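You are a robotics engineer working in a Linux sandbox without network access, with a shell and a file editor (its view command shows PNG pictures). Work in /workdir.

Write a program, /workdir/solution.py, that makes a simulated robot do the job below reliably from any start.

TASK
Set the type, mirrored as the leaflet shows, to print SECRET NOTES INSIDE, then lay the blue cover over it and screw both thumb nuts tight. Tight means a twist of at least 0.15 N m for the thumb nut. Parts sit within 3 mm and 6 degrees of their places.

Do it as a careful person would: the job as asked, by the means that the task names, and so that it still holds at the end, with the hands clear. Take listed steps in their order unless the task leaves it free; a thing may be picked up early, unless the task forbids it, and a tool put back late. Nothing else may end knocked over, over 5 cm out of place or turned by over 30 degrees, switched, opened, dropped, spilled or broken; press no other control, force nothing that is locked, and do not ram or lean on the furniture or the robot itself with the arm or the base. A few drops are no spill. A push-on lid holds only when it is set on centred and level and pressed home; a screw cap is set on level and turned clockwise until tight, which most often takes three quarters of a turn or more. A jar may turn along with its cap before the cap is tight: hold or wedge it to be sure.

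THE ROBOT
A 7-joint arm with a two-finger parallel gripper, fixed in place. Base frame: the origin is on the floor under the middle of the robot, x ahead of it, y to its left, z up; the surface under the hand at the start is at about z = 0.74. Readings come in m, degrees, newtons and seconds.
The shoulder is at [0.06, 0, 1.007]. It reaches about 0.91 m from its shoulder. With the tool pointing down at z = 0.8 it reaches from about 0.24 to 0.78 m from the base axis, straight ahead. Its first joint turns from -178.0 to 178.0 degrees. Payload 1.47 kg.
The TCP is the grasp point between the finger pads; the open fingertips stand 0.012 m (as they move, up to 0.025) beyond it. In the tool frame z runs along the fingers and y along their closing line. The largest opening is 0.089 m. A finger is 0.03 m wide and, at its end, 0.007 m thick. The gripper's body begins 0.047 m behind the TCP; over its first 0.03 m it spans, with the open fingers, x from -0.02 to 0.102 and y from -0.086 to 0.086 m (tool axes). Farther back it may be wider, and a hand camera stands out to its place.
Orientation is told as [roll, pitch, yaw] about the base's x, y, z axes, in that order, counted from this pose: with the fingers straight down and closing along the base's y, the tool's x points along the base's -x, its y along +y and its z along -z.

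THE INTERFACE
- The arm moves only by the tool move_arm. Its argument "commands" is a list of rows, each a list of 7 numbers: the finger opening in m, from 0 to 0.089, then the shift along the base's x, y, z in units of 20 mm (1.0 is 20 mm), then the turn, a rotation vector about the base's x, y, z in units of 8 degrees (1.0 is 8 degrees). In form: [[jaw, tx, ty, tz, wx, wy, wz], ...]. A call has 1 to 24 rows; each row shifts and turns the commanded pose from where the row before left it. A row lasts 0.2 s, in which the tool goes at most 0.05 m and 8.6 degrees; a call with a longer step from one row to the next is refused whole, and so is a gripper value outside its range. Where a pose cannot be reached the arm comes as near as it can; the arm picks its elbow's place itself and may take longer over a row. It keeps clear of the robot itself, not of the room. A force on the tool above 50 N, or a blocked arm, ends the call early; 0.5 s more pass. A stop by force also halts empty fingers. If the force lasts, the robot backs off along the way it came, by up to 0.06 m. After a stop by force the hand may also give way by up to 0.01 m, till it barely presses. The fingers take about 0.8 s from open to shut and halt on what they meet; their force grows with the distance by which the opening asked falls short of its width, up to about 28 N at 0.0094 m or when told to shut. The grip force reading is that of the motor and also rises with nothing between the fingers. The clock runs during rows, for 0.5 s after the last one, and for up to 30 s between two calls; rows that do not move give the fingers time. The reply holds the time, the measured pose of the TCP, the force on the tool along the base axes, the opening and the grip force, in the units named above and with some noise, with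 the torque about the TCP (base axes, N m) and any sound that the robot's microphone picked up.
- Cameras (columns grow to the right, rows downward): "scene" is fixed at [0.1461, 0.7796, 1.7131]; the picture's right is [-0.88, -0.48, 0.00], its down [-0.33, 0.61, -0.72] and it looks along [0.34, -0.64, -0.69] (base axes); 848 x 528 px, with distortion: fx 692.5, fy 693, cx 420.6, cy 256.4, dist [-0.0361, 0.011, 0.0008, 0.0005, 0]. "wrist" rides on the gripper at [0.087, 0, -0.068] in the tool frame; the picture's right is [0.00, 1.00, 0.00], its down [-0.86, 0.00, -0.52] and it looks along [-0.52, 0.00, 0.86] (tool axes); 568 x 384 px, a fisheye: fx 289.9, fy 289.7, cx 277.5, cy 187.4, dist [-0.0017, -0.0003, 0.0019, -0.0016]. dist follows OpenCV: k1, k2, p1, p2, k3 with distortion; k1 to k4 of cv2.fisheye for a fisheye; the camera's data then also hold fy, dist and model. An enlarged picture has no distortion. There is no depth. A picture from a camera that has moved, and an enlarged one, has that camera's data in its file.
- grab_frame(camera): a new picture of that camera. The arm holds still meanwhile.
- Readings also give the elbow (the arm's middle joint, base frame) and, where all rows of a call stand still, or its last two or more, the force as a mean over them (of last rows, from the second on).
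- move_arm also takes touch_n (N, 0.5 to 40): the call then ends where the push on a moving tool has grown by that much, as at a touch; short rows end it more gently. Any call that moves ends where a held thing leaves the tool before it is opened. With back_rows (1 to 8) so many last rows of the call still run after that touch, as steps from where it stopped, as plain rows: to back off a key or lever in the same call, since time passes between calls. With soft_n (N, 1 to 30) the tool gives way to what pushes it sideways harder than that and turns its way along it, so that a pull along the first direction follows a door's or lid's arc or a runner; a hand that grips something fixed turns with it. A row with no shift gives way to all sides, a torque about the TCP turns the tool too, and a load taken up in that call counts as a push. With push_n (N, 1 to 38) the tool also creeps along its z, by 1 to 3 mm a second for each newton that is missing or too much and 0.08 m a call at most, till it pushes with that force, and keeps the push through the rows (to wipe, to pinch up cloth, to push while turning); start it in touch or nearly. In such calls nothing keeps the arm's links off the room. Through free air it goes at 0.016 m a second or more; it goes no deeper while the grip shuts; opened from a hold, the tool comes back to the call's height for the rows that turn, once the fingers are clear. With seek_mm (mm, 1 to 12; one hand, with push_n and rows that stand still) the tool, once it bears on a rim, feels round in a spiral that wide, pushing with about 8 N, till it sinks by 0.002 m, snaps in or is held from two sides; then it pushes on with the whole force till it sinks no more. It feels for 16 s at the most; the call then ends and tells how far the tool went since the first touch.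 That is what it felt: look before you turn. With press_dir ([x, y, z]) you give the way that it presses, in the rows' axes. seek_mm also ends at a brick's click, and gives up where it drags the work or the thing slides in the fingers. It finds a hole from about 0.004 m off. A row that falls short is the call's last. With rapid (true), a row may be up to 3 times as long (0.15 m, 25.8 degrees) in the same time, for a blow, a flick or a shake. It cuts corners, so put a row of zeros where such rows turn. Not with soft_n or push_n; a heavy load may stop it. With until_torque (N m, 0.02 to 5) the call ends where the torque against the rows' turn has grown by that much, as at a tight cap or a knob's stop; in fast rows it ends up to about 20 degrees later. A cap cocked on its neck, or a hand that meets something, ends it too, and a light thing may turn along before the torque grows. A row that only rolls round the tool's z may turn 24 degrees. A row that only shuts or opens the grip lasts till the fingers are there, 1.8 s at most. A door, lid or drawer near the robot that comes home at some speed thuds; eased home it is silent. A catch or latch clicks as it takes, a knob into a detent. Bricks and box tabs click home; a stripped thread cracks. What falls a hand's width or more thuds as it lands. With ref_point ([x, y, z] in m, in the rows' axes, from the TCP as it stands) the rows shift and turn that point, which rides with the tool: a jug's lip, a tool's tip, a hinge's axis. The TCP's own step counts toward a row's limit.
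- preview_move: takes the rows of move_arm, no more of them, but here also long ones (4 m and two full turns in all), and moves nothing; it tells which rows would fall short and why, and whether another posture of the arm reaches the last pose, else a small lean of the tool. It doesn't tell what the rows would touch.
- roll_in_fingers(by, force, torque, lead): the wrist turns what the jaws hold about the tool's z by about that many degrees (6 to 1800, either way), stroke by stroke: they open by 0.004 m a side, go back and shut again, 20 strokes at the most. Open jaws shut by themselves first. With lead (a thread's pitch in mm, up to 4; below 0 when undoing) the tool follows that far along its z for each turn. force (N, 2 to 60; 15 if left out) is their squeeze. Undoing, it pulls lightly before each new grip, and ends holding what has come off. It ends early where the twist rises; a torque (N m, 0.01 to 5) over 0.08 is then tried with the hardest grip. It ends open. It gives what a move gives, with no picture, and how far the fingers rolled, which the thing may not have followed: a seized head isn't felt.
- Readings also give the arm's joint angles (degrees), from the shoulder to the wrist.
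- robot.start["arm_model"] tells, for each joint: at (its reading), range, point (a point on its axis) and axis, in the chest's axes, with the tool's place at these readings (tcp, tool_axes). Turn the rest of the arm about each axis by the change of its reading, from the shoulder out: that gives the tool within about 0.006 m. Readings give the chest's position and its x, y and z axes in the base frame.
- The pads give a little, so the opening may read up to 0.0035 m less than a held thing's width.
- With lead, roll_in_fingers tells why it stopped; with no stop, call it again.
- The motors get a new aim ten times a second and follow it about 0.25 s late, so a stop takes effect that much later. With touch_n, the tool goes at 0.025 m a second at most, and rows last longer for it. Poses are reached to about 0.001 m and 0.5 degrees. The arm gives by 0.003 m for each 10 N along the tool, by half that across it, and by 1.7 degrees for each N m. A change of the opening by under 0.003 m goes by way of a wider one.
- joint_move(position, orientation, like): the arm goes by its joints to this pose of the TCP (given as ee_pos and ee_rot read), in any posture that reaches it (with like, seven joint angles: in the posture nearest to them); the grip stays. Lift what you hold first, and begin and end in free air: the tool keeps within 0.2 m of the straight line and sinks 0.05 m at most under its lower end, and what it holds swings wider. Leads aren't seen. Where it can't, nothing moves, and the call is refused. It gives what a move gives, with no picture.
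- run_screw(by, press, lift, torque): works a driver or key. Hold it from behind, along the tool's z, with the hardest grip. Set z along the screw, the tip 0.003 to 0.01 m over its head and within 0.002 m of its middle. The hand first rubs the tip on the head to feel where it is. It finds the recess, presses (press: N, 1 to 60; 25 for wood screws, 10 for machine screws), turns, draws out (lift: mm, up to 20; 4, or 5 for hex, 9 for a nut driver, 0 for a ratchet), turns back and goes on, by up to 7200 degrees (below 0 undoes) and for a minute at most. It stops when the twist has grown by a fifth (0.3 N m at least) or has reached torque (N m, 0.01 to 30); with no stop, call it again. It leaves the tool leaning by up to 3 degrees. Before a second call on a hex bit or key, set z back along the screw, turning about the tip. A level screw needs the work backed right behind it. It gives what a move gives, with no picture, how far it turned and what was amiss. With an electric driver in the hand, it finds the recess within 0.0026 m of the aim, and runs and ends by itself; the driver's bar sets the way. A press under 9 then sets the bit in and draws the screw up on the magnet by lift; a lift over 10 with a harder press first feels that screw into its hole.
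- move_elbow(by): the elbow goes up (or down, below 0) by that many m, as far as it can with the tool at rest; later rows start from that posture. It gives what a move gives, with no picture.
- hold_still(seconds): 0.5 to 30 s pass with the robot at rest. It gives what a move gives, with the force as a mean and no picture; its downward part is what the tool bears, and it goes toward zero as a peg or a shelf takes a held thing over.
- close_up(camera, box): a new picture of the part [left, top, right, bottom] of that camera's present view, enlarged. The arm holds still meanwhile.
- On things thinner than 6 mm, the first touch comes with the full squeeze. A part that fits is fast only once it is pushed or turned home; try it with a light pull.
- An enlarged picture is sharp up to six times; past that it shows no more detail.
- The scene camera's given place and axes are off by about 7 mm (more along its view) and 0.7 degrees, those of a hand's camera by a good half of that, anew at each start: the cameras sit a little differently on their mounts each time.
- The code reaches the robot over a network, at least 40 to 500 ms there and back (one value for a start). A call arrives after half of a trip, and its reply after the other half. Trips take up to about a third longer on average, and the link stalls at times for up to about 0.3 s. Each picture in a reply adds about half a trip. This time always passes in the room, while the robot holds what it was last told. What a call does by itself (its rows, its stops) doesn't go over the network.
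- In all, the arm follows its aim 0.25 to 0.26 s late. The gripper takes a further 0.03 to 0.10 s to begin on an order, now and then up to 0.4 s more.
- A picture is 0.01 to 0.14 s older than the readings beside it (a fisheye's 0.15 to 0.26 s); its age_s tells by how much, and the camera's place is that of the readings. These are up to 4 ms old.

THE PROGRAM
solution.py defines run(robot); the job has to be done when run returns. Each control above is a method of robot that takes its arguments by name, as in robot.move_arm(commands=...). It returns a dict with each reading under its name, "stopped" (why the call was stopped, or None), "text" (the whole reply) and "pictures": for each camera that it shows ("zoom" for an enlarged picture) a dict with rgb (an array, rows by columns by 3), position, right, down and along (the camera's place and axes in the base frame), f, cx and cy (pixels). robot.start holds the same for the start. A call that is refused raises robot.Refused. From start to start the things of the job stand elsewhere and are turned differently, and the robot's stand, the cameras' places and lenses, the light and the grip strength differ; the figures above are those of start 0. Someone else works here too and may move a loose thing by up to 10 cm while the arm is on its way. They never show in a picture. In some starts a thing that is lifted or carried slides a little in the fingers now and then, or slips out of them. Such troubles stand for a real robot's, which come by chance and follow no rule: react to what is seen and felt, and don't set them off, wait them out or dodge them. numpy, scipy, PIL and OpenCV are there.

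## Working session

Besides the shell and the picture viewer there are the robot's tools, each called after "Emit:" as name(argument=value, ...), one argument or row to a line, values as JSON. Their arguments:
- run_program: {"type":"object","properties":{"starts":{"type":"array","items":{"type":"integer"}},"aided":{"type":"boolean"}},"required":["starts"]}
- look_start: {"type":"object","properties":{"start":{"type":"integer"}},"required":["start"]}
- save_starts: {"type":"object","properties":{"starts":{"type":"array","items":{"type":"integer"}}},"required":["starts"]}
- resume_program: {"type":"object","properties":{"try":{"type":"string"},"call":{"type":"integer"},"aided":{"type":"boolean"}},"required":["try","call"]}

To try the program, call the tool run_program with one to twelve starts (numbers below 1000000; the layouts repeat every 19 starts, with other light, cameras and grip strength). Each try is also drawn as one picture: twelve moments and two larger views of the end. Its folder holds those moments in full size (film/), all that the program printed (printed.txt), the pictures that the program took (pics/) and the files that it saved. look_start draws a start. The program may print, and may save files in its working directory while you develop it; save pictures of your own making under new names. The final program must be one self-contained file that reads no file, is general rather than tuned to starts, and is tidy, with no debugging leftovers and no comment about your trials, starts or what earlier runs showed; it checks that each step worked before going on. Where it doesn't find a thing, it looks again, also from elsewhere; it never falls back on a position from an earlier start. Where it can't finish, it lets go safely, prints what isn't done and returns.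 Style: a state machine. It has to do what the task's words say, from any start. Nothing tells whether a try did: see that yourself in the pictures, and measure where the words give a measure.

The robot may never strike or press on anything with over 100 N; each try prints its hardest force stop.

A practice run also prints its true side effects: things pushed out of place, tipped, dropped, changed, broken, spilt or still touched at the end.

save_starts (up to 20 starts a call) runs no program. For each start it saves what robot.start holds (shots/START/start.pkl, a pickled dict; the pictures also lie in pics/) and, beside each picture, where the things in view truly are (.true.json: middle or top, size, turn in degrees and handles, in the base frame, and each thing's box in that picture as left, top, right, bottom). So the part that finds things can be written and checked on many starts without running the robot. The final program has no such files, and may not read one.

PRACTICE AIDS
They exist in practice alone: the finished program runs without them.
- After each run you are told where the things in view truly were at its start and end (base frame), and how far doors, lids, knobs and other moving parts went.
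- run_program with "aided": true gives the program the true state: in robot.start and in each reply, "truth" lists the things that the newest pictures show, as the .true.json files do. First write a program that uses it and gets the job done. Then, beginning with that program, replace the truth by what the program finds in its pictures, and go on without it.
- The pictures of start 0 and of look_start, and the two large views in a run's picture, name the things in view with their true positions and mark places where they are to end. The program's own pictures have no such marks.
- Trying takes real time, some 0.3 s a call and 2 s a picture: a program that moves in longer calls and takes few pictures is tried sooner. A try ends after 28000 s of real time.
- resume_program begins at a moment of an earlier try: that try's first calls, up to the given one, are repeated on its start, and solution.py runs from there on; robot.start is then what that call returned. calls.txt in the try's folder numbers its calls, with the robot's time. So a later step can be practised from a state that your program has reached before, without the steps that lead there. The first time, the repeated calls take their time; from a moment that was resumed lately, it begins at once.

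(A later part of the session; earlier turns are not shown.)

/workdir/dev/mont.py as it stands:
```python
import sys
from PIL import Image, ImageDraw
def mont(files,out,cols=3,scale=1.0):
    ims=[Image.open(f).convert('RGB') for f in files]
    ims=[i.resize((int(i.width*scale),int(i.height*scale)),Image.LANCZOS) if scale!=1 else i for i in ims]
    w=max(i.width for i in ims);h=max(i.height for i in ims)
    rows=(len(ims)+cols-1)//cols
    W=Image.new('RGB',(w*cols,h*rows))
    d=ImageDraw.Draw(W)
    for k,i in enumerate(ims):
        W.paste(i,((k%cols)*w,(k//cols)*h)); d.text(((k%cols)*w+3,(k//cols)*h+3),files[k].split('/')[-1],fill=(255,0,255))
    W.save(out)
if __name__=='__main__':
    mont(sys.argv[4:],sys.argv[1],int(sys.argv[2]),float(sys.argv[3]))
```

Emit:
run_program(
  starts=[0,1,2,3,4,5,6,7,8,9],
)

```text
start 0: the program ran to its end; ended at 34 s after 21 calls; force stops 0; side effects: none; picture: runs/008_start0/film.png
truly, at the start (base frame, m): type block middle [0.598, -0.277, 0.756], turned 78.0 degrees; type block middle [0.784, -0.298, 0.756], turned -27.0 degrees; type block middle [0.314, 0.116, 0.756], turned 59.0 degrees; type block middle [0.737, -0.199, 0.756], turned 88.0 degrees; type block middle [0.561, -0.201, 0.756], turned -162.0 degrees; type block middle [0.53, 0.168, 0.756], turned -27.0 degrees; type block middle [0.59, -0.415, 0.756], turned 105.0 degrees; type block middle [0.634, -0.183, 0.756], turned 121.0 degrees; type block middle [0.651, 0.155, 0.756], turned -9.0 degrees; type block middle [0.681, 0.26, 0.756], turned -79.0 degrees; type block middle [0.517, -0.286, 0.756], turned -123.0 degrees; type block middle [0.596, 0.161, 0.756], turned 16.0 degrees; type block middle [0.631, -0.325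, 0.756], turned 61.0 degrees; type block middle [0.596, 0.338, 0.756], turned -25.0 degrees; type block middle [0.418, -0.056, 0.756], turned -143.0 degrees; type block middle [0.479, 0.176, 0.756], turned -101.0 degrees
truly, at the end (base frame, m): type block middle [0.598, -0.277, 0.756], turned 78.0 degrees; type block middle [0.784, -0.298, 0.756], turned -27.0 degrees; type block middle [0.314, 0.116, 0.756], turned 59.0 degrees; type block middle [0.737, -0.199, 0.756], turned 88.0 degrees; type block middle [0.561, -0.201, 0.756], turned -162.0 degrees; type block middle [0.53, 0.168, 0.756], turned -27.0 degrees; type block middle [0.59, -0.415, 0.756], turned 105.0 degrees; type block middle [0.634, -0.183, 0.756], turned 121.0 degrees; type block middle [0.651, 0.155, 0.756], turned -9.0 degrees; type block middle [0.681, 0.26, 0.756], turned -79.0 degrees; type block middle [0.517, -0.286, 0.756], turned -123.0 degrees; type block middle [0.596, 0.161, 0.756], turned 16.0 degrees; type block middle [0.631, -0.325, 0.756], turned 61.0 degrees; type block middle [0.596, 0.338, 0.756], turned -25.0 degrees; type block middle [0.418, -0.056, 0.756], turned -143.0 degrees; type block middle [0.479, 0.176, 0.756], turned -101.0 degrees
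start 0.0 [0.375, -0.3768, 1.0348] [0.0, 0.0, 0.0] [-50.0, 2.3, -0.1, 103.0, 0.0, 74.6, 129.9] None 
top 4.5 [0.477, 0.0493, 1.1418] [0.0, 39.9, 180.0] [7.9, -39.6, 0.8, 139.5, -7.8, 40.8, 12.8] None 
leaf 6.8 [0.5203, 0.0502, 1.0435] [-0.2, 62.0, 179.9] [-20.5, -28.5, 23.2, 162.5, -15.7, -19.1, 24.6] None 
tile 10.9 [0.3403, -0.3587, 0.9643] [-0.1, 31.2, -179.9] [19.5, -49.6, -73.8, 136.6, -32.2, 43.8, -35.1] None 
tile 14.1 [0.3377, -0.1018, 0.9661] [0.2, 31.1, -180.0] [0.7, -69.9, -31.9, 171.5, -28.1, 46.1, -5.1] None 
tile 17.2 [0.3417, 0.1593, 0.9683] [0.0, 30.8, 179.8] [24.1, -51.5, 15.3, 166.3, -9.2, 39.3, 42.4] None 
tile 20.4 [0.3412, 0.419, 0.9659] [-0.1, 31.1, -179.9] [1.5, -2.8, 63.6, 125.0, -35.2, 47.9, 87.4] None 
tile 23.8 [0.6391, 0.422, 0.9666] [-0.1, 31.0, -180.0] [10.7, 41.6, 45.5, 77.6, -60.2, 58.8, 70.3] None 
tile 27.0 [0.6408, 0.1598, 0.9678] [0.3, 31.1, 179.9] [-34.6, 14.5, 54.0, 116.3, -42.0, 30.7, 47.7] None 
tile 30.1 [0.6391, -0.0988, 0.9677] [-0.1, 31.0, 180.0] [-76.5, 14.2, 67.2, 122.4, -16.3, 22.2, 0.0] None 
tile 33.4 [0.6426, -0.3594, 0.9645] [-0.1, 31.0, 180.0] [-80.2, 39.5, 56.8, 93.0, -22.5, 37.8, -23.2] None

start 1: the program ran to its end; ended at 29 s after 21 calls; force stops 0; side effects: none; picture: runs/008_start1/film.png
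truly, at the start (base frame, m): type block middle [0.404, 0.146, 0.756], turned 100.0 degrees; type block middle [0.438, -0.154, 0.756], turned -156.0 degrees; type block middle [0.759, 0.241, 0.756], turned 105.0 degrees; type block middle [0.548, -0.144, 0.756], turned -85.0 degrees; type block middle [0.594, -0.118, 0.756], turned -54.0 degrees; type block middle [0.543, 0.409, 0.756], turned -39.0 degrees; type block middle [0.377, -0.135, 0.756], turned -151.0 degrees; type block middle [0.655, -0.111, 0.756], turned -17.0 degrees; type block middle [0.496, 0.365, 0.756], turned -31.0 degrees; type block middle [0.768, 0.296, 0.756], turned -72.0 degrees; type block middle [0.766, -0.167, 0.756], turned 56.0 degrees; type block middle [0.402, -0.072, 0.756], turned -94.0 degrees; type block middle [0.741, -0.089, 0.756], turned 2.0 degrees; type block middle [0.433, 0.251, 0.756], turned -111.0 degrees; type block middle [0.65, 0.432, 0.756], turned -128.0 degrees; type block middle [0.429, 0.194, 0.756], turned 41.0 degrees
truly, at the end (base frame, m): type block middle [0.404, 0.146, 0.756], turned 100.0 degrees; type block middle [0.438, -0.154, 0.756], turned -156.0 degrees; type block middle [0.759, 0.241, 0.756], turned 105.0 degrees; type block middle [0.548, -0.144, 0.756], turned -85.0 degrees; type block middle [0.594, -0.118, 0.756], turned -54.0 degrees; type block middle [0.543, 0.409, 0.756], turned -39.0 degrees; type block middle [0.377, -0.135, 0.756], turned -151.0 degrees; type block middle [0.655, -0.111, 0.756], turned -17.0 degrees; type block middle [0.496, 0.365, 0.756], turned -31.0 degrees; type block middle [0.768, 0.296, 0.756], turned -72.0 degrees; type block middle [0.766, -0.167, 0.756], turned 56.0 degrees; type block middle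 [0.402, -0.072, 0.756], turned -94.0 degrees; type block middle [0.741, -0.089, 0.756], turned 2.0 degrees; type block middle [0.433, 0.251, 0.756], turned -111.0 degrees; type block middle [0.65, 0.432, 0.756], turned -128.0 degrees; type block middle [0.429, 0.194, 0.756], turned 41.0 degrees
start 0.0 [0.4475, -0.119, 0.9972] [0.0, 0.0, 0.0] [-102.2, -46.9, 64.7, 122.8, 41.7, 83.8, 127.6] None 
top 4.1 [0.4767, 0.0497, 1.1418] [0.0, 39.9, 179.9] [8.2, -39.6, 0.6, 139.5, -8.2, 40.8, 13.3] None 
leaf 6.0 [0.5179, 0.0506, 1.0411] [0.1, 62.1, -179.8] [-21.3, -28.8, 24.1, 163.1, -15.8, -19.6, 25.0] None 
tile 9.7 [0.3412, -0.361, 0.965] [-0.1, 31.2, 179.9] [19.7, -48.9, -74.0, 136.2, -31.5, 43.5, -35.5] None 
tile 12.4 [0.3437, -0.0963, 0.9694] [0.2, 30.9, -179.9] [2.2, -68.4, -30.8, 170.7, -27.6, 45.7, -3.6] None 
tile 15.1 [0.3374, 0.1584, 0.9658] [0.2, 30.9, -179.9] [24.9, -52.6, 15.3, 167.1, -9.4, 39.7, 42.9] None 
tile 17.8 [0.3394, 0.4176, 0.9663] [-0.3, 30.9, 179.8] [2.3, -3.8, 62.6, 125.4, -34.0, 47.5, 86.7] None 
tile 20.7 [0.6381, 0.4233, 0.9689] [0.2, 31.0, -179.8] [12.3, 40.7, 43.1, 77.5, -58.3, 58.2, 69.5] None 
tile 23.4 [0.6435, 0.1584, 0.9673] [-0.1, 31.1, 179.9] [-34.2, 15.0, 53.3, 115.9, -41.5, 30.3, 46.9] None 
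tile 26.1 [0.6416, -0.1019, 0.9685] [-0.1, 31.0, 179.8] [-74.6, 14.0, 65.1, 121.8, -15.0, 22.3, -1.1] None 
tile 28.8 [0.6397, -0.357, 0.9633] [0.1, 31.0, -179.8] [-79.4, 37.5, 54.8, 94.5, -19.1, 36.4, -25.2] None

start 2: the program ran to its end; ended at 30 s after 21 calls; force stops 0; side effects: none; picture: runs/008_start2/film.png
truly, at the start (base frame, m): type block middle [0.435, -0.256, 0.756], turned -33.0 degrees; type block middle [0.745, 0.042, 0.756], turned 71.0 degrees; type block middle [0.362, 0.422, 0.756], turned -45.0 degrees; type block middle [0.383, 0.039, 0.756], turned 155.0 degrees; type block middle [0.744, -0.01, 0.756], turned -126.0 degrees; type block middle [0.51, 0.283, 0.756], turned -49.0 degrees; type block middle [0.718, -0.11, 0.756], turned -131.0 degrees; type block middle [0.689, -0.21, 0.756], turned 9.0 degrees; type block middle [0.405, 0.181, 0.756], turned 130.0 degrees; type block middle [0.382, 0.278, 0.756], turned 163.0 degrees; type block middle [0.548, -0.091, 0.756], turned 88.0 degrees; type block middle [0.591, 0.236, 0.756], turned -61.0 degrees; type block middle [0.353, 0.088, 0.756], turned 165.0 degrees; type block middle [0.631, 0.439, 0.756], turned -58.0 degrees; type block middle [0.733, 0.25, 0.756], turned -171.0 degrees; type block middle [0.356, 0.215, 0.756], turned -3.0 degrees
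truly, at the end (base frame, m): type block middle [0.435, -0.256, 0.756], turned -33.0 degrees; type block middle [0.745, 0.042, 0.756], turned 71.0 degrees; type block middle [0.362, 0.422, 0.756], turned -45.0 degrees; type block middle [0.383, 0.039, 0.756], turned 155.0 degrees; type block middle [0.744, -0.01, 0.756], turned -126.0 degrees; type block middle [0.51, 0.283, 0.756], turned -49.0 degrees; type block middle [0.718, -0.11, 0.756], turned -131.0 degrees; type block middle [0.689, -0.21, 0.756], turned 9.0 degrees; type block middle [0.405, 0.181, 0.756], turned 130.0 degrees; type block middle [0.382, 0.278, 0.756], turned 163.0 degrees; type block middle [0.548, -0.091, 0.756], turned 88.0 degrees; type block middle [0.591, 0.236, 0.756], turned -61.0 degrees; type block middle [0.353, 0.088, 0.756], turned 165.0 degrees; type block middle [0.631, 0.439, 0.756], turned -58.0 degrees; type block middle [0.733, 0.25, 0.756], turned -171.0 degrees; type block middle [0.356, 0.215, 0.756], turned -3.0 degrees
start 0.0 [0.434, -0.1606, 1.0203] [0.0, 0.0, 0.0] [-37.5, -14.0, 12.9, 122.4, 3.3, 71.3, 153.9] None 
top 4.6 [0.4771, 0.0499, 1.1421] [-0.1, 40.1, 179.7] [8.5, -39.7, 0.4, 139.7, -8.6, 40.6, 13.8] None 
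leaf 6.6 [0.5185, 0.0522, 1.0416] [0.3, 61.8, -179.4] [-21.2, -28.8, 23.8, 162.7, -17.1, -19.2, 25.8] None 
tile 10.3 [0.3406, -0.3611, 0.9696] [0.0, 31.2, 179.8] [19.3, -48.9, -73.2, 135.9, -31.0, 44.0, -35.5] None 
tile 13.1 [0.3436, -0.1004, 0.9665] [0.0, 30.6, -179.9] [1.9, -67.6, -31.9, 170.5, -27.9, 45.2, -4.6] None 
tile 15.8 [0.3374, 0.162, 0.964] [0.0, 31.0, -180.0] [25.1, -51.9, 15.6, 167.1, -9.7, 39.0, 43.8] None 
tile 18.6 [0.3427, 0.4155, 0.9692] [0.0, 31.0, -180.0] [2.9, -4.0, 61.6, 125.2, -33.7, 47.8, 85.9] None 
tile 21.5 [0.6383, 0.4209, 0.9675] [0.0, 31.2, 180.0] [10.8, 40.9, 44.9, 78.3, -59.8, 58.3, 70.4] None 
tile 24.2 [0.6398, 0.1618, 0.9643] [-0.1, 31.2, -180.0] [-33.1, 14.4, 52.3, 116.8, -41.6, 29.5, 47.5] None 
tile 27.0 [0.641, -0.0999, 0.969] [0.2, 30.9, -179.7] [-74.5, 13.7, 65.2, 121.9, -14.9, 22.4, -1.2] None 
tile 29.7 [0.6402, -0.3609, 0.9647] [0.3, 30.9, 179.9] [-79.7, 38.3, 55.6, 93.6, -20.9, 37.2, -24.1] None

start 3: the program ran to its end; ended at 28 s after 21 calls; force stops 0; side effects: none; picture: runs/008_start3/film.png
truly, at the start (base frame, m): type block middle [0.53, 0.241, 0.756], turned -5.0 degrees; type block middle [0.71, -0.163, 0.756], turned 35.0 degrees; type block middle [0.485, 0.348, 0.756], turned -139.0 degrees; type block middle [0.441, -0.095, 0.756], turned 77.0 degrees; type block middle [0.532, -0.136, 0.756], turned -67.0 degrees; type block middle [0.621, 0.231, 0.756], turned 129.0 degrees; type block middle [0.397, 0.047, 0.756], turned -88.0 degrees; type block middle [0.539, -0.199, 0.756], turned 49.0 degrees; type block middle [0.682, 0.313, 0.756], turned -89.0 degrees; type block middle [0.716, -0.064, 0.756], turned -36.0 degrees; type block middle [0.606, -0.209, 0.756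], turned -15.0 degrees; type block middle [0.484, 0.259, 0.756], turned -21.0 degrees; type block middle [0.383, 0.092, 0.756], turned 85.0 degrees; type block middle [0.392, 0.185, 0.756], turned 151.0 degrees; type block middle [0.734, 0.271, 0.756], turned 139.0 degrees; type block middle [0.594, 0.419, 0.756], turned -147.0 degrees
truly, at the end (base frame, m): type block middle [0.53, 0.241, 0.756], turned -5.0 degrees; type block middle [0.71, -0.163, 0.756], turned 35.0 degrees; type block middle [0.485, 0.348, 0.756], turned -139.0 degrees; type block middle [0.441, -0.095, 0.756], turned 77.0 degrees; type block middle [0.532, -0.136, 0.756], turned -67.0 degrees; type block middle [0.621, 0.231, 0.756], turned 129.0 degrees; type block middle [0.397, 0.047, 0.756], turned -88.0 degrees; type block middle [0.539, -0.199, 0.756], turned 49.0 degrees; type block middle [0.682, 0.313, 0.756], turned -89.0 degrees; type block middle [0.716, -0.064, 0.756], turned -36.0 degrees; type block middle [0.606, -0.209, 0.756], turned -15.0 degrees; type block middle [0.484, 0.259, 0.756], turned -21.0 degrees; type block middle [0.383, 0.092, 0.756], turned 85.0 degrees; type block middle [0.392, 0.185, 0.756], turned 151.0 degrees; type block middle [0.734, 0.271, 0.756], turned 139.0 degrees; type block middle [0.761, 0.129, 0.756], turned -99.0 degrees
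start 0.0 [0.4269, 0.0951, 1.0053] [0.0, 0.0, 0.0] [88.4, -42.3, -57.1, 127.2, -34.9, 81.0, -134.3] None 
top 4.7 [0.4774, 0.05, 1.1421] [-0.2, 40.2, 179.7] [9.2, -39.7, -0.2, 139.6, -9.1, 40.5, 14.1] None 
leaf 6.3 [0.5186, 0.0494, 1.0408] [0.4, 61.8, -179.6] [-22.0, -28.8, 24.1, 162.8, -17.5, -19.4, 26.2] None 
tile 9.8 [0.34, -0.358, 0.9664] [-0.1, 30.8, -179.9] [19.4, -49.5, -73.3, 136.3, -32.0, 44.5, -35.0] None 
tile 12.3 [0.3413, -0.1017, 0.9674] [0.1, 31.0, 180.0] [0.8, -68.5, -31.4, 171.0, -27.3, 45.3, -5.3] None 
tile 14.8 [0.3407, 0.161, 0.9665] [0.1, 31.1, 180.0] [24.0, -51.6, 16.2, 166.7, -9.0, 38.7, 42.8] None 
tile 17.3 [0.3414, 0.4202, 0.967] [0.0, 31.2, 179.9] [3.4, -2.1, 62.0, 124.4, -36.1, 48.8, 88.1] None 
tile 20.1 [0.6411, 0.4199, 0.9668] [-0.3, 30.8, -179.9] [10.7, 41.2, 44.6, 77.8, -59.1, 58.0, 69.5] None 
tile 22.6 [0.6393, 0.1598, 0.968] [0.3, 31.1, -179.8] [-33.3, 13.7, 52.4, 116.8, -40.4, 29.9, 46.4] None 
tile 25.1 [0.6396, -0.0993, 0.9647] [-0.2, 31.2, 179.8] [-73.9, 13.4, 64.4, 122.8, -14.1, 21.2, -1.5] None 
tile 27.6 [0.6414, -0.3599, 0.9682] [0.0, 31.0, 179.8] [-79.4, 37.9, 55.2, 93.3, -19.8, 37.5, -24.6] None

start 4: the program ran to its end; ended at 31 s after 21 calls; force stops 0; side effects: none; picture: runs/008_start4/film.png
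truly, at the start (base frame, m): type block middle [0.521, 0.106, 0.756], turned -166.0 degrees; type block middle [0.355, -0.271, 0.756], turned 32.0 degrees; type block middle [0.366, 0.202, 0.756], turned 131.0 degrees; type block middle [0.428, -0.407, 0.756], turned -26.0 degrees; type block middle [0.505, -0.26, 0.756], turned 60.0 degrees; type block middle [0.428, 0.026, 0.756], turned 44.0 degrees; type block middle [0.737, -0.304, 0.756], turned -5.0 degrees; type block middle [0.606, -0.236, 0.756], turned -10.0 degrees; type block middle [0.634, 0.114, 0.756], turned 157.0 degrees; type block middle [0.488, 0.284, 0.756], turned -65.0 degrees; type block middle [0.575, -0.429, 0.756], turned -63.0 degrees; type block middle [0.417, -0.102, 0.756], turned 17.0 degrees; type block middle [0.651, -0.33, 0.756], turned 132.0 degrees; type block middle [0.419, -0.047, 0.756], turned 115.0 degrees; type block middle [0.528, 0.222, 0.756], turned -84.0 degrees; type block middle [0.646, 0.214, 0.756], turned -17.0 degrees
truly, at the end (base frame, m): type block middle [0.521, 0.106, 0.756], turned -166.0 degrees; type block middle [0.355, -0.271, 0.756], turned 32.0 degrees; type block middle [0.366, 0.202, 0.756], turned 131.0 degrees; type block middle [0.428, -0.407, 0.756], turned -26.0 degrees; type block middle [0.505, -0.26, 0.756], turned 60.0 degrees; type block middle [0.428, 0.026, 0.756], turned 44.0 degrees; type block middle [0.737, -0.304, 0.756], turned -5.0 degrees; type block middle [0.606, -0.236, 0.756], turned -10.0 degrees; type block middle [0.634, 0.114, 0.756], turned 157.0 degrees; type block middle [0.488, 0.284, 0.756], turned -65.0 degrees; type block middle [0.575, -0.429, 0.756], turned -63.0 degrees; type block middle [0.417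, -0.102, 0.756], turned 17.0 degrees; type block middle [0.651, -0.33, 0.756], turned 132.0 degrees; type block middle [0.528, 0.222, 0.756], turned -84.0 degrees; type block middle [0.646, 0.214, 0.756], turned -17.0 degrees; type block middle [0.479, 0.142, 0.756], turned -64.0 degrees
start 0.0 [0.4876, -0.0347, 1.0835] [0.0, 0.0, 0.0] [84.1, -37.7, -64.2, 106.0, -33.5, 92.2, -155.9] None 
top 5.3 [0.4772, 0.0497, 1.1419] [0.0, 40.0, -179.8] [10.9, -39.6, -1.5, 139.5, -10.5, 40.9, 14.6] None 
leaf 7.3 [0.5191, 0.0509, 1.0409] [-0.5, 61.9, 179.5] [-23.2, -28.9, 24.8, 162.6, -19.8, -19.6, 28.8] None 
tile 11.1 [0.3395, -0.3601, 0.9675] [0.4, 31.3, -179.7] [19.4, -50.3, -73.4, 136.3, -33.0, 44.3, -34.7] None 
tile 13.9 [0.3405, -0.1003, 0.9662] [0.1, 30.9, -179.8] [2.1, -69.4, -32.7, 171.0, -29.2, 46.1, -4.0] None 
tile 16.7 [0.3403, 0.1607, 0.9671] [-0.2, 30.8, 179.6] [25.3, -51.4, 14.6, 166.4, -10.5, 39.4, 44.0] None 
tile 19.5 [0.3404, 0.42, 0.9665] [0.3, 31.1, -179.8] [4.9, -1.9, 60.8, 124.4, -36.3, 49.1, 88.1] None 
tile 22.5 [0.6412, 0.4193, 0.9672] [-0.5, 30.9, 179.6] [12.4, 40.0, 41.6, 78.1, -57.0, 56.7, 69.3] None 
tile 25.4 [0.6403, 0.1613, 0.9686] [0.4, 31.0, -179.8] [-31.2, 13.4, 50.4, 116.4, -39.4, 30.0, 45.9] None 
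tile 28.2 [0.6398, -0.1001, 0.9668] [-0.4, 30.9, 179.7] [-68.7, 11.1, 58.9, 122.6, -7.3, 21.5, -6.5] None 
tile 31.0 [0.6411, -0.3601, 0.9656] [0.3, 31.0, -179.7] [-75.3, 34.8, 49.2, 93.9, -12.6, 36.0, -29.4] None

start 5: the program ran to its end; ended at 31 s after 21 calls; force stops 0; side effects: none; picture: runs/008_start5/film.png
truly, at the start (base frame, m): type block middle [0.553, -0.228, 0.756], turned -62.0 degrees; type block middle [0.542, -0.317, 0.756], turned 148.0 degrees; type block middle [0.662, 0.287, 0.756], turned 176.0 degrees; type block middle [0.474, -0.19, 0.756], turned -160.0 degrees; type block middle [0.49, -0.356, 0.756], turned -19.0 degrees; type block middle [0.418, -0.052, 0.756], turned -164.0 degrees; type block middle [0.64, -0.305, 0.756], turned 48.0 degrees; type block middle [0.317, -0.012, 0.756], turned -153.0 degrees; type block middle [0.424, 0.171, 0.756], turned 121.0 degrees; type block middle [0.574, 0.152, 0.756], turned 117.0 degrees; type block middle [0.324, -0.111, 0.756], turned -81.0 degrees; type block middle [0.74, -0.177, 0.756], turned 98.0 degrees; type block middle [0.318, -0.184, 0.756], turned -177.0 degrees; type block middle [0.417, 0.018, 0.756], turned -57.0 degrees; type block middle [0.492, 0.197, 0.756], turned -13.0 degrees; type block middle [0.683, 0.212, 0.756], turned 42.0 degrees
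truly, at the end (base frame, m): type block middle [0.553, -0.228, 0.756], turned -62.0 degrees; type block middle [0.542, -0.317, 0.756], turned 148.0 degrees; type block middle [0.662, 0.287, 0.756], turned 176.0 degrees; type block middle [0.474, -0.19, 0.756], turned -160.0 degrees; type block middle [0.49, -0.356, 0.756], turned -19.0 degrees; type block middle [0.418, -0.052, 0.756], turned -164.0 degrees; type block middle [0.64, -0.305, 0.756], turned 48.0 degrees; type block middle [0.317, -0.012, 0.756], turned -153.0 degrees; type block middle [0.424, 0.171, 0.756], turned 121.0 degrees; type block middle [0.574, 0.152, 0.756], turned 117.0 degrees; type block middle [0.324, -0.111, 0.756], turned -81.0 degrees; type block middle [0.74, -0.177, 0.756], turned 98.0 degrees; type block middle [0.318, -0.184, 0.756], turned -177.0 degrees; type block middle [0.417, 0.018, 0.756], turned -57.0 degrees; type block middle [0.492, 0.197, 0.756], turned -13.0 degrees; type block middle [0.683, 0.212, 0.756], turned 42.0 degrees
start 0.0 [0.4591, -0.0595, 1.0836] [0.0, 0.0, 0.0] [-94.8, -43.7, 58.5, 110.2, 36.2, 95.1, 138.6] None 
top 4.4 [0.4769, 0.05, 1.142] [-0.3, 39.9, 179.8] [8.6, -39.6, 0.2, 139.5, -8.2, 40.8, 13.3] None 
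leaf 6.5 [0.5182, 0.0503, 1.0416] [0.4, 62.2, -179.5] [-22.0, -28.9, 24.5, 163.0, -16.6, -19.9, 25.6] None 
tile 10.3 [0.3413, -0.3606, 0.9664] [0.2, 31.1, -179.8] [19.6, -49.0, -73.7, 136.2, -31.9, 43.8, -35.3] None 
tile 13.2 [0.3411, -0.0993, 0.9671] [-0.2, 30.9, 179.6] [1.2, -68.6, -31.2, 171.1, -27.2, 45.5, -4.6] None 
tile 16.0 [0.34, 0.1596, 0.9682] [0.1, 30.9, -180.0] [24.4, -52.0, 15.5, 166.5, -9.3, 39.6, 42.6] None 
tile 18.9 [0.3415, 0.4201, 0.9659] [0.1, 30.9, -180.0] [4.6, -1.8, 60.8, 124.4, -36.1, 48.9, 88.0] None 
tile 21.9 [0.642, 0.4192, 0.9676] [0.1, 31.1, -179.7] [11.5, 40.8, 43.4, 77.8, -58.6, 57.7, 69.3] None 
tile 24.7 [0.6374, 0.1601, 0.966] [0.0, 30.9, -179.9] [-34.7, 13.9, 53.8, 117.2, -40.7, 29.8, 46.7] None 
tile 27.6 [0.6415, -0.0999, 0.9673] [-0.1, 30.9, 179.7] [-72.3, 13.0, 62.8, 122.0, -13.1, 21.9, -2.1] None 
tile 30.4 [0.64, -0.3604, 0.9659] [-0.2, 31.1, -179.9] [-79.6, 38.0, 55.2, 93.6, -19.4, 37.3, -25.3] None

start 6: the program ran to its end; ended at 36 s after 21 calls; force stops 0; side effects: none; picture: runs/008_start6/film.png
truly, at the start (base frame, m): type block middle [0.415, -0.115, 0.756], turned -106.0 degrees; type block middle [0.356, -0.138, 0.756], turned 117.0 degrees; type block middle [0.479, 0.192, 0.756], turned -133.0 degrees; type block middle [0.583, -0.428, 0.756], turned 123.0 degrees; type block middle [0.653, -0.456, 0.756], turned -167.0 degrees; type block middle [0.538, 0.073, 0.756], turned 44.0 degrees; type block middle [0.429, -0.43, 0.756], turned -61.0 degrees; type block middle [0.747, -0.278, 0.756], turned 106.0 degrees; type block middle [0.667, 0.191, 0.756], turned 80.0 degrees; type block middle [0.492, 0.042, 0.756], turned -142.0 degrees; type block middle [0.441, -0.338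, 0.756], turned 2.0 degrees; type block middle [0.367, 0.082, 0.756], turned 84.0 degrees; type block middle [0.581, -0.363, 0.756], turned -14.0 degrees; type block middle [0.626, 0.112, 0.756], turned -51.0 degrees; type block middle [0.399, 0.259, 0.756], turned 90.0 degrees; type block middle [0.426, -0.159, 0.756], turned 111.0 degrees
truly, at the end (base frame, m): type block middle [0.415, -0.115, 0.756], turned -106.0 degrees; type block middle [0.356, -0.138, 0.756], turned 117.0 degrees; type block middle [0.479, 0.192, 0.756], turned -133.0 degrees; type block middle [0.583, -0.428, 0.756], turned 123.0 degrees; type block middle [0.653, -0.456, 0.756], turned -167.0 degrees; type block middle [0.538, 0.073, 0.756], turned 44.0 degrees; type block middle [0.429, -0.43, 0.756], turned -61.0 degrees; type block middle [0.747, -0.278, 0.756], turned 106.0 degrees; type block middle [0.667, 0.191, 0.756], turned 80.0 degrees; type block middle [0.492, 0.042, 0.756], turned -142.0 degrees; type block middle [0.441, -0.338, 0.756], turned 2.0 degrees; type block middle [0.367, 0.082, 0.756], turned 84.0 degrees; type block middle [0.581, -0.363, 0.756], turned -14.0 degrees; type block middle [0.626, 0.112, 0.756], turned -51.0 degrees; type block middle [0.399, 0.259, 0.756], turned 90.0 degrees; type block middle [0.426, -0.159, 0.756], turned 111.0 degrees
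start 0.0 [0.4558, -0.082, 0.9792] [0.0, 0.0, 0.1] [-100.4, -53.6, 66.3, 124.6, 47.7, 86.0, 128.7] None 
top 4.5 [0.477, 0.0504, 1.1418] [0.0, 40.0, 179.9] [8.3, -39.6, 0.7, 139.6, -8.2, 40.8, 13.3] None 
leaf 7.0 [0.5204, 0.0527, 1.0415] [-0.3, 62.0, 179.8] [-21.8, -28.4, 24.8, 162.6, -15.8, -19.6, 25.4] None 
tile 11.3 [0.3384, -0.362, 0.9661] [0.1, 31.0, 179.9] [19.4, -49.3, -73.7, 136.1, -31.9, 44.1, -35.4] None 
tile 14.7 [0.3432, -0.0997, 0.9674] [-0.1, 31.2, -179.9] [1.6, -68.4, -31.9, 171.0, -27.8, 45.0, -4.8] None 
tile 18.1 [0.3395, 0.1565, 0.9678] [0.2, 30.8, -179.7] [24.6, -52.5, 14.8, 166.8, -9.5, 39.8, 42.1] None 
tile 21.5 [0.34, 0.4228, 0.9679] [-0.1, 31.0, 180.0] [4.7, -1.5, 61.1, 123.9, -36.3, 49.2, 88.3] None 
tile 25.0 [0.6406, 0.4202, 0.9656] [0.2, 31.0, 179.7] [11.8, 41.1, 43.5, 77.5, -59.0, 58.4, 70.2] None 
tile 28.4 [0.6409, 0.1587, 0.9688] [-0.4, 31.1, 179.8] [-34.9, 14.2, 53.8, 116.6, -40.6, 29.8, 46.4] None 
tile 31.8 [0.6396, -0.1008, 0.9648] [0.2, 30.9, -179.9] [-72.7, 13.0, 63.1, 122.6, -13.4, 21.4, -2.3] None 
tile 35.2 [0.6401, -0.3603, 0.9674] [0.1, 31.0, -179.8] [-78.3, 36.9, 53.4, 93.5, -17.3, 37.1, -26.5] None

start 7: the program ran to its end; ended at 27 s after 21 calls; force stops 0; side effects: none; picture: runs/008_start7/film.png
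truly, at the start (base frame, m): type block middle [0.739, -0.204, 0.756], turned -78.0 degrees; type block middle [0.406, 0.028, 0.756], turned 26.0 degrees; type block middle [0.524, 0.236, 0.756], turned 99.0 degrees; type block middle [0.675, -0.269, 0.756], turned 147.0 degrees; type block middle [0.756, -0.1, 0.756], turned -15.0 degrees; type block middle [0.631, 0.389, 0.756], turned -14.0 degrees; type block middle [0.475, 0.151, 0.756], turned -21.0 degrees; type block middle [0.788, -0.159, 0.756], turned -160.0 degrees; type block middle [0.629, 0.316, 0.756], turned -162.0 degrees; type block middle [0.58, 0.266, 0.756], turned -20.0 degrees; type block middle [0.45, 0.083, 0.756], turned -19.0 degrees; type block middle [0.577, 0.475, 0.756], turned 60.0 degrees; type block middle [0.504, -0.164, 0.756], turned -5.0 degrees; type block middle [0.444, 0.244, 0.756], turned -8.0 degrees; type block middle [0.523, 0.474, 0.756], turned -23.0 degrees; type block middle [0.629, 0.231, 0.756], turned -98.0 degrees
truly, at the end (base frame, m): type block middle [0.739, -0.204, 0.756], turned -78.0 degrees; type block middle [0.406, 0.028, 0.756], turned 26.0 degrees; type block middle [0.524, 0.236, 0.756], turned 99.0 degrees; type block middle [0.675, -0.269, 0.756], turned 147.0 degrees; type block middle [0.756, -0.1, 0.756], turned -15.0 degrees; type block middle [0.631, 0.389, 0.756], turned -14.0 degrees; type block middle [0.475, 0.151, 0.756], turned -21.0 degrees; type block middle [0.788, -0.159, 0.756], turned -160.0 degrees; type block middle [0.629, 0.316, 0.756], turned -162.0 degrees; type block middle [0.58, 0.266, 0.756], turned -20.0 degrees; type block middle [0.45, 0.083, 0.756], turned -19.0 degrees; type block middle [0.577, 0.475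, 0.756], turned 60.0 degrees; type block middle [0.504, -0.164, 0.756], turned -5.0 degrees; type block middle [0.444, 0.244, 0.756], turned -8.0 degrees; type block middle [0.523, 0.474, 0.756], turned -23.0 degrees; type block middle [0.629, 0.231, 0.756], turned -98.0 degrees
start 0.0 [0.4596, -0.0555, 1.0016] [0.0, 0.0, 0.0] [-95.8, -51.6, 64.1, 122.1, 44.9, 87.8, 133.8] None 
top 4.1 [0.4771, 0.0499, 1.1425] [-0.1, 40.0, 179.8] [8.3, -39.6, 0.6, 139.4, -8.3, 40.9, 13.4] None 
leaf 5.8 [0.5192, 0.0491, 1.0409] [0.4, 62.1, -179.6] [-21.9, -28.5, 24.3, 163.0, -16.0, -20.0, 24.8] None 
tile 9.3 [0.3393, -0.3596, 0.9659] [-0.2, 30.9, 180.0] [19.5, -49.4, -73.6, 136.2, -31.8, 44.4, -35.2] None 
tile 11.8 [0.3412, -0.0989, 0.9667] [0.0, 30.9, 179.9] [1.1, -68.7, -31.2, 171.2, -27.2, 45.5, -4.8] None 
tile 14.3 [0.341, 0.1589, 0.9674] [0.0, 30.9, 180.0] [24.9, -51.8, 14.6, 166.6, -10.2, 39.3, 43.2] None 
tile 16.9 [0.3412, 0.4214, 0.9664] [0.0, 30.9, 179.9] [3.5, -1.5, 62.1, 124.1, -36.4, 49.1, 88.4] None 
tile 19.6 [0.6401, 0.419, 0.9669] [0.2, 31.2, -179.6] [10.8, 40.9, 44.5, 78.3, -59.6, 58.1, 69.9] None 
tile 22.1 [0.6397, 0.1597, 0.9665] [-0.3, 31.1, 179.7] [-33.9, 14.0, 52.9, 116.9, -40.5, 29.6, 46.8] None 
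tile 24.6 [0.6399, -0.0994, 0.9673] [0.1, 30.9, 179.9] [-73.6, 13.0, 64.2, 122.3, -13.8, 22.0, -1.7] None 
tile 27.1 [0.6408, -0.3592, 0.9672] [0.0, 30.9, -179.9] [-78.5, 37.1, 53.9, 93.5, -18.0, 37.3, -25.9] None

start 8: the program ran to its end; ended at 28 s after 21 calls; force stops 0; side effects: none; picture: runs/008_start8/film.png
truly, at the start (base frame, m): type block middle [0.576, -0.263, 0.756], turned -92.0 degrees; type block middle [0.386, 0.02, 0.756], turned 41.0 degrees; type block middle [0.531, -0.184, 0.756], turned 66.0 degrees; type block middle [0.698, -0.184, 0.756], turned -22.0 degrees; type block middle [0.429, -0.161, 0.756], turned 75.0 degrees; type block middle [0.492, 0.167, 0.756], turned -99.0 degrees; type block middle [0.484, -0.046, 0.756], turned -73.0 degrees; type block middle [0.552, -0.306, 0.756], turned 147.0 degrees; type block middle [0.772, 0.221, 0.756], turned 81.0 degrees; type block middle [0.657, -0.253, 0.756], turned -79.0 degrees; type block middle [0.483, -0.183, 0.756], turned -58.0 degrees; type block middle [0.615, 0.267, 0.756], turned -39.0 degrees; type block middle [0.762, -0.191, 0.756], turned 59.0 degrees; type block middle [0.621, 0.136, 0.756], turned -9.0 degrees; type block middle [0.69, 0.271, 0.756], turned 150.0 degrees; type block middle [0.497, 0.255, 0.756], turned 131.0 degrees
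truly, at the end (base frame, m): type block middle [0.576, -0.263, 0.756], turned -92.0 degrees; type block middle [0.386, 0.02, 0.756], turned 41.0 degrees; type block middle [0.531, -0.184, 0.756], turned 66.0 degrees; type block middle [0.698, -0.184, 0.756], turned -22.0 degrees; type block middle [0.429, -0.161, 0.756], turned 75.0 degrees; type block middle [0.492, 0.167, 0.756], turned -99.0 degrees; type block middle [0.484, -0.046, 0.756], turned -73.0 degrees; type block middle [0.552, -0.306, 0.756], turned 147.0 degrees; type block middle [0.772, 0.221, 0.756], turned 81.0 degrees; type block middle [0.657, -0.253, 0.756], turned -79.0 degrees; type block middle [0.483, -0.183, 0.756], turned -58.0 degrees; type block middle [0.615, 0.267, 0.756], turned -39.0 degrees; type block middle [0.762, -0.191, 0.756], turned 59.0 degrees; type block middle [0.621, 0.136, 0.756], turned -9.0 degrees; type block middle [0.69, 0.271, 0.756], turned 150.0 degrees; type block middle [0.497, 0.255, 0.756], turned 131.0 degrees
start 0.0 [0.4628, -0.0081, 0.9833] [0.0, 0.0, 0.0] [85.6, 61.8, -115.2, 123.4, 53.0, 93.1, 134.7] None 
top 5.1 [0.4765, 0.0497, 1.1423] [0.0, 39.9, 179.7] [8.4, -39.6, 0.5, 139.5, -8.5, 40.9, 13.7] None 
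leaf 6.8 [0.5194, 0.0498, 1.0417] [0.0, 62.1, -179.8] [-21.2, -28.4, 23.6, 162.8, -16.4, -19.7, 25.1] None 
tile 10.2 [0.3386, -0.3595, 0.9675] [0.0, 31.1, -179.7] [19.5, -50.3, -73.4, 136.1, -32.7, 44.8, -34.9] None 
tile 12.8 [0.3417, -0.101, 0.9665] [0.2, 31.0, 179.9] [1.7, -68.9, -32.1, 171.1, -28.8, 45.5, -3.9] None 
tile 15.3 [0.3386, 0.1638, 0.9678] [-0.1, 31.1, 180.0] [25.3, -51.6, 15.4, 166.4, -9.9, 39.4, 44.0] None 
tile 17.8 [0.3427, 0.4165, 0.9687] [0.0, 30.9, 179.9] [3.9, -3.3, 60.9, 124.9, -34.5, 48.3, 86.6] None 
tile 20.5 [0.6433, 0.4222, 0.9666] [0.1, 31.0, 180.0] [13.0, 41.1, 41.9, 76.6, -57.7, 57.9, 69.0] None 
tile 23.0 [0.6366, 0.1592, 0.9623] [-0.1, 31.0, -179.9] [-33.1, 13.4, 51.7, 117.8, -40.2, 28.6, 46.4] None 
tile 25.5 [0.6447, -0.1014, 0.9691] [-0.1, 31.0, -179.9] [-70.9, 13.4, 61.5, 121.2, -12.7, 22.3, -2.9] None 
tile 27.9 [0.6349, -0.3583, 0.9692] [0.0, 31.0, 179.8] [-78.8, 35.1, 53.1, 95.2, -15.3, 36.3, -27.3] None

start 9: the program ran to its end; ended at 27 s after 21 calls; force stops 0; side effects: none; picture: runs/008_start9/film.png
truly, at the start (base frame, m): type block middle [0.44, 0.144, 0.756], turned -179.0 degrees; type block middle [0.564, -0.304, 0.756], turned -111.0 degrees; type block middle [0.339, 0.032, 0.756], turned 28.0 degrees; type block middle [0.592, -0.373, 0.756], turned -173.0 degrees; type block middle [0.391, -0.054, 0.756], turned -20.0 degrees; type block middle [0.418, 0.093, 0.756], turned 60.0 degrees; type block middle [0.416, 0.034, 0.756], turned 53.0 degrees; type block middle [0.733, -0.275, 0.756], turned 25.0 degrees; type block middle [0.638, 0.303, 0.756], turned -173.0 degrees; type block middle [0.452, 0.265, 0.756], turned -42.0 degrees; type block middle [0.424, -0.162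, 0.756], turned -21.0 degrees; type block middle [0.541, 0.11, 0.756], turned -58.0 degrees; type block middle [0.456, -0.267, 0.756], turned -52.0 degrees; type block middle [0.66, 0.256, 0.756], turned 139.0 degrees; type block middle [0.507, 0.289, 0.756], turned 76.0 degrees; type block middle [0.669, 0.081, 0.756], turned 105.0 degrees
truly, at the end (base frame, m): type block middle [0.44, 0.144, 0.756], turned -179.0 degrees; type block middle [0.564, -0.304, 0.756], turned -111.0 degrees; type block middle [0.339, 0.032, 0.756], turned 28.0 degrees; type block middle [0.592, -0.373, 0.756], turned -173.0 degrees; type block middle [0.391, -0.054, 0.756], turned -20.0 degrees; type block middle [0.418, 0.093, 0.756], turned 60.0 degrees; type block middle [0.416, 0.034, 0.756], turned 53.0 degrees; type block middle [0.733, -0.275, 0.756], turned 25.0 degrees; type block middle [0.638, 0.303, 0.756], turned -173.0 degrees; type block middle [0.452, 0.265, 0.756], turned -42.0 degrees; type block middle [0.424, -0.162, 0.756], turned -21.0 degrees; type block middle [0.541, 0.11, 0.756], turned -58.0 degrees; type block middle [0.456, -0.267, 0.756], turned -52.0 degrees; type block middle [0.66, 0.256, 0.756], turned 139.0 degrees; type block middle [0.507, 0.289, 0.756], turned 76.0 degrees; type block middle [0.669, 0.081, 0.756], turned 105.0 degrees
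start 0.0 [0.4529, -0.0956, 1.0275] [0.0, 0.0, 0.0] [-99.6, -47.1, 62.1, 118.7, 40.3, 88.5, 131.2] None 
top 4.1 [0.477, 0.0501, 1.1422] [0.2, 40.0, -179.8] [8.2, -39.6, 0.6, 139.5, -8.2, 40.8, 13.1] None 
leaf 5.8 [0.517, 0.0486, 1.0397] [-0.9, 62.1, 179.3] [-20.2, -28.5, 22.9, 163.5, -15.1, -20.0, 24.1] None 
tile 9.4 [0.3425, -0.3578, 0.9688] [0.4, 30.9, -179.8] [19.3, -48.8, -72.9, 136.4, -31.7, 43.9, -34.9] None 
tile 11.9 [0.3413, -0.1011, 0.9664] [-0.2, 30.7, 179.9] [0.8, -68.2, -31.3, 170.9, -26.7, 45.4, -5.7] None 
tile 14.5 [0.3398, 0.1602, 0.9652] [0.1, 31.2, -179.9] [23.7, -52.1, 16.5, 167.1, -8.4, 38.5, 42.3] None 
tile 17.0 [0.342, 0.42, 0.9692] [0.1, 31.2, -179.9] [2.1, -2.5, 63.2, 124.2, -35.5, 49.0, 87.3] None 
tile 19.7 [0.6385, 0.42, 0.964] [-0.2, 30.8, 179.8] [10.5, 41.2, 45.1, 78.4, -59.7, 58.1, 70.5] None 
tile 22.2 [0.6423, 0.1608, 0.9691] [0.3, 31.1, -179.8] [-35.5, 15.4, 55.3, 115.6, -42.8, 31.3, 47.9] None 
tile 24.8 [0.6401, -0.102, 0.9663] [-0.2, 30.9, 179.9] [-76.8, 15.1, 67.2, 122.1, -17.6, 22.3, 0.6] None 
tile 27.3 [0.6405, -0.3601, 0.9658] [0.0, 31.0, 179.9] [-80.1, 38.6, 56.2, 93.5, -21.3, 37.5, -23.8] None
```

```bash
ls /workdir/runs
```

```text
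002_start1
003_start0
004_start0
005_start0
006_start0
007_start0
008_start0
008_start1
008_start2
008_start3
008_start4
008_start5
008_start6
008_start7
008_start8
008_start9
```

```bash
cd /workdir; ls runs/008_start7/pics/*.png | tr '\n' ' '; python3 dev/mont.py dev/m.png 4 0.8 runs/008_start7/pics/003_wrist.png runs/008_start7/pics/005_wrist.png runs/008_start4/pics/003_wrist.png runs/008_start4/pics/005_wrist.png runs/008_start7/pics/*_zoom.png
```

```text
runs/008_start7/pics/000_scene.png runs/008_start7/pics/000_wrist.png runs/008_start7/pics/003_wrist.png runs/008_start7/pics/006_wrist.png runs/008_start7/pics/008_zoom.png runs/008_start7/pics/011_zoom.png runs/008_start7/pics/013_zoom.png runs/008_start7/pics/015_zoom.png runs/008_start7/pics/018_zoom.png runs/008_start7/pics/021_zoom.png runs/008_start7/pics/023_zoom.png runs/008_start7/pics/025_zoom.png Traceback (most recent call last):
  File "/workdir/dev/mont.py", line 14, in <module>
    mont(sys.argv[4:],sys.argv[1],int(sys.argv[2]),float(sys.argv[3]))
    ~~~~^^^^^^^^^^^^^^^^^^^^^^^^^^^^^^^^^^^^^^^^^^^^^^^^^^^^^^^^^^^^^^
  File "/workdir/dev/mont.py", line 4, in mont
    ims=[Image.open(f).convert('RGB') for f in files]
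         ~~~~~~~~~~^^^
    fp = builtins.open(filename, "rb")
FileNotFoundError: [Errno 2] No such file or directory: 'runs/008_start7/pics/005_wrist.png'
```

View /workdir/dev/m.png

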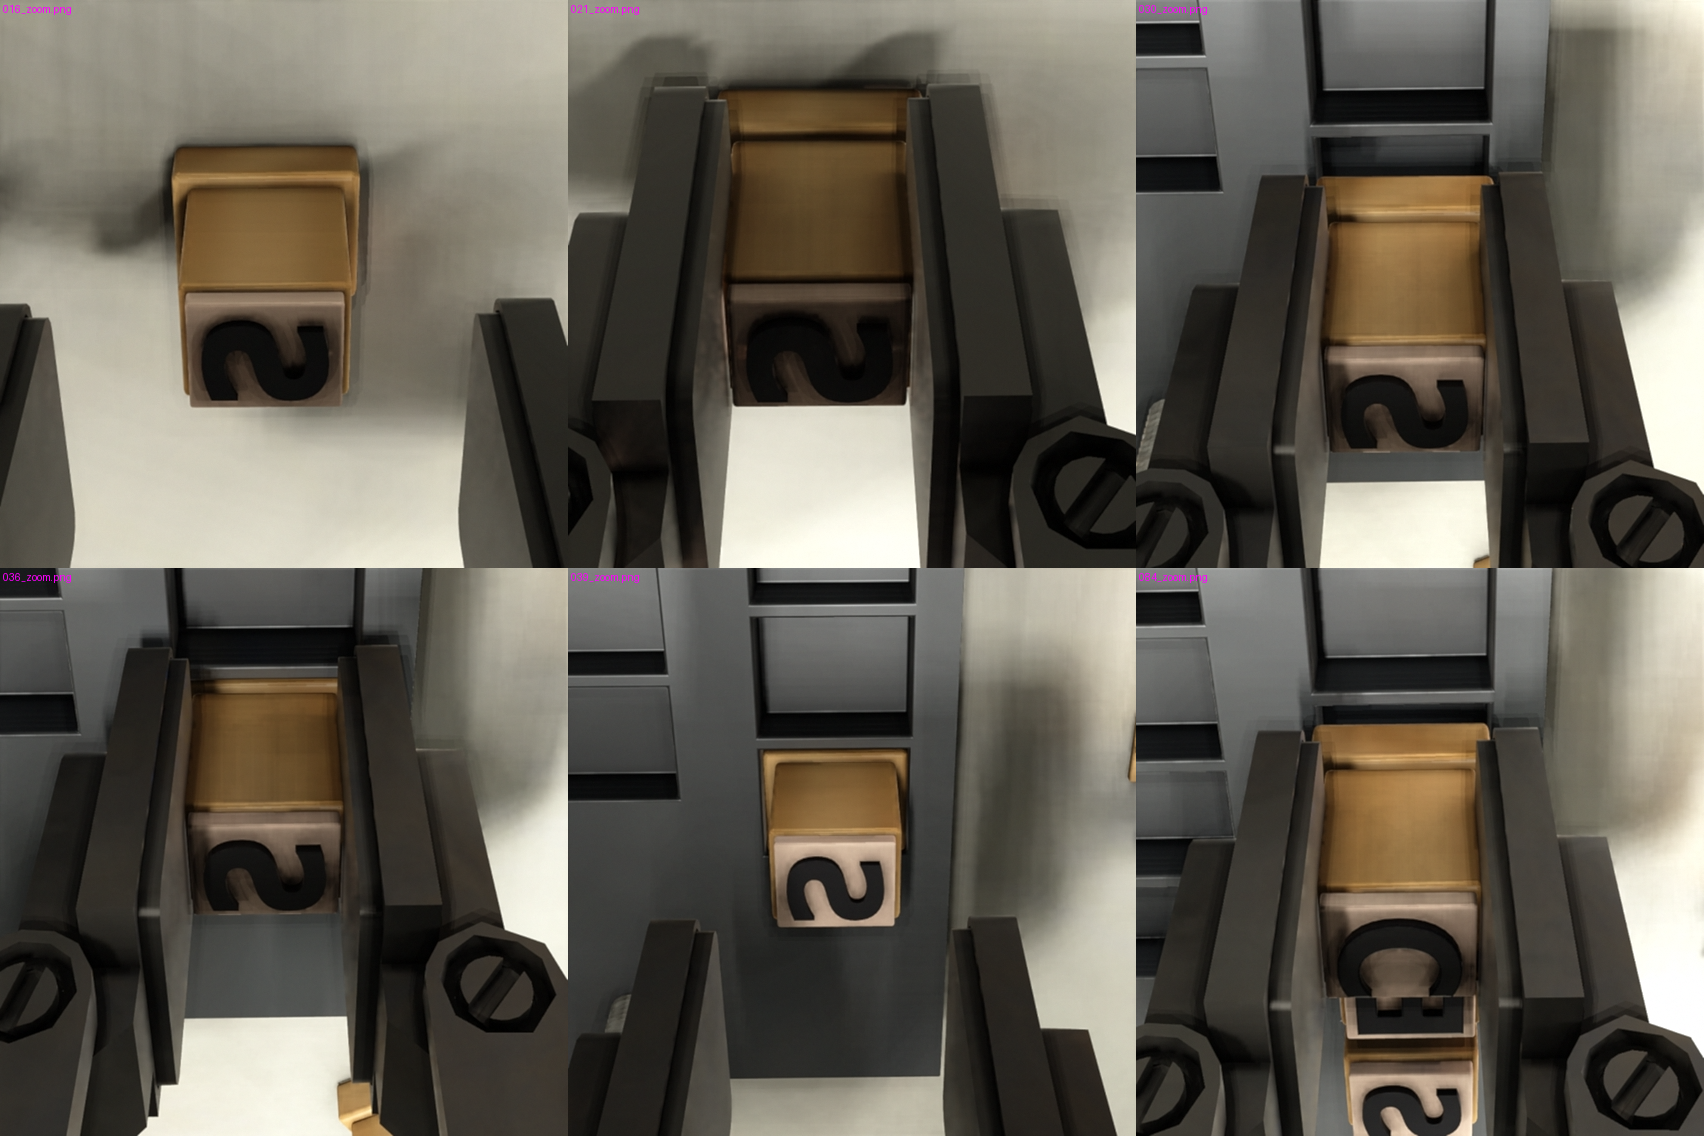

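```bash
cd /workdir; python3 dev/mont.py dev/m.png 4 0.75 $(ls runs/008_start7/pics/*_wrist.png | tail -2) $(ls runs/008_start4/pics/*_wrist.png | tail -2) runs/008_start7/pics/*_zoom.png && echo ok
```

```text
ok
```

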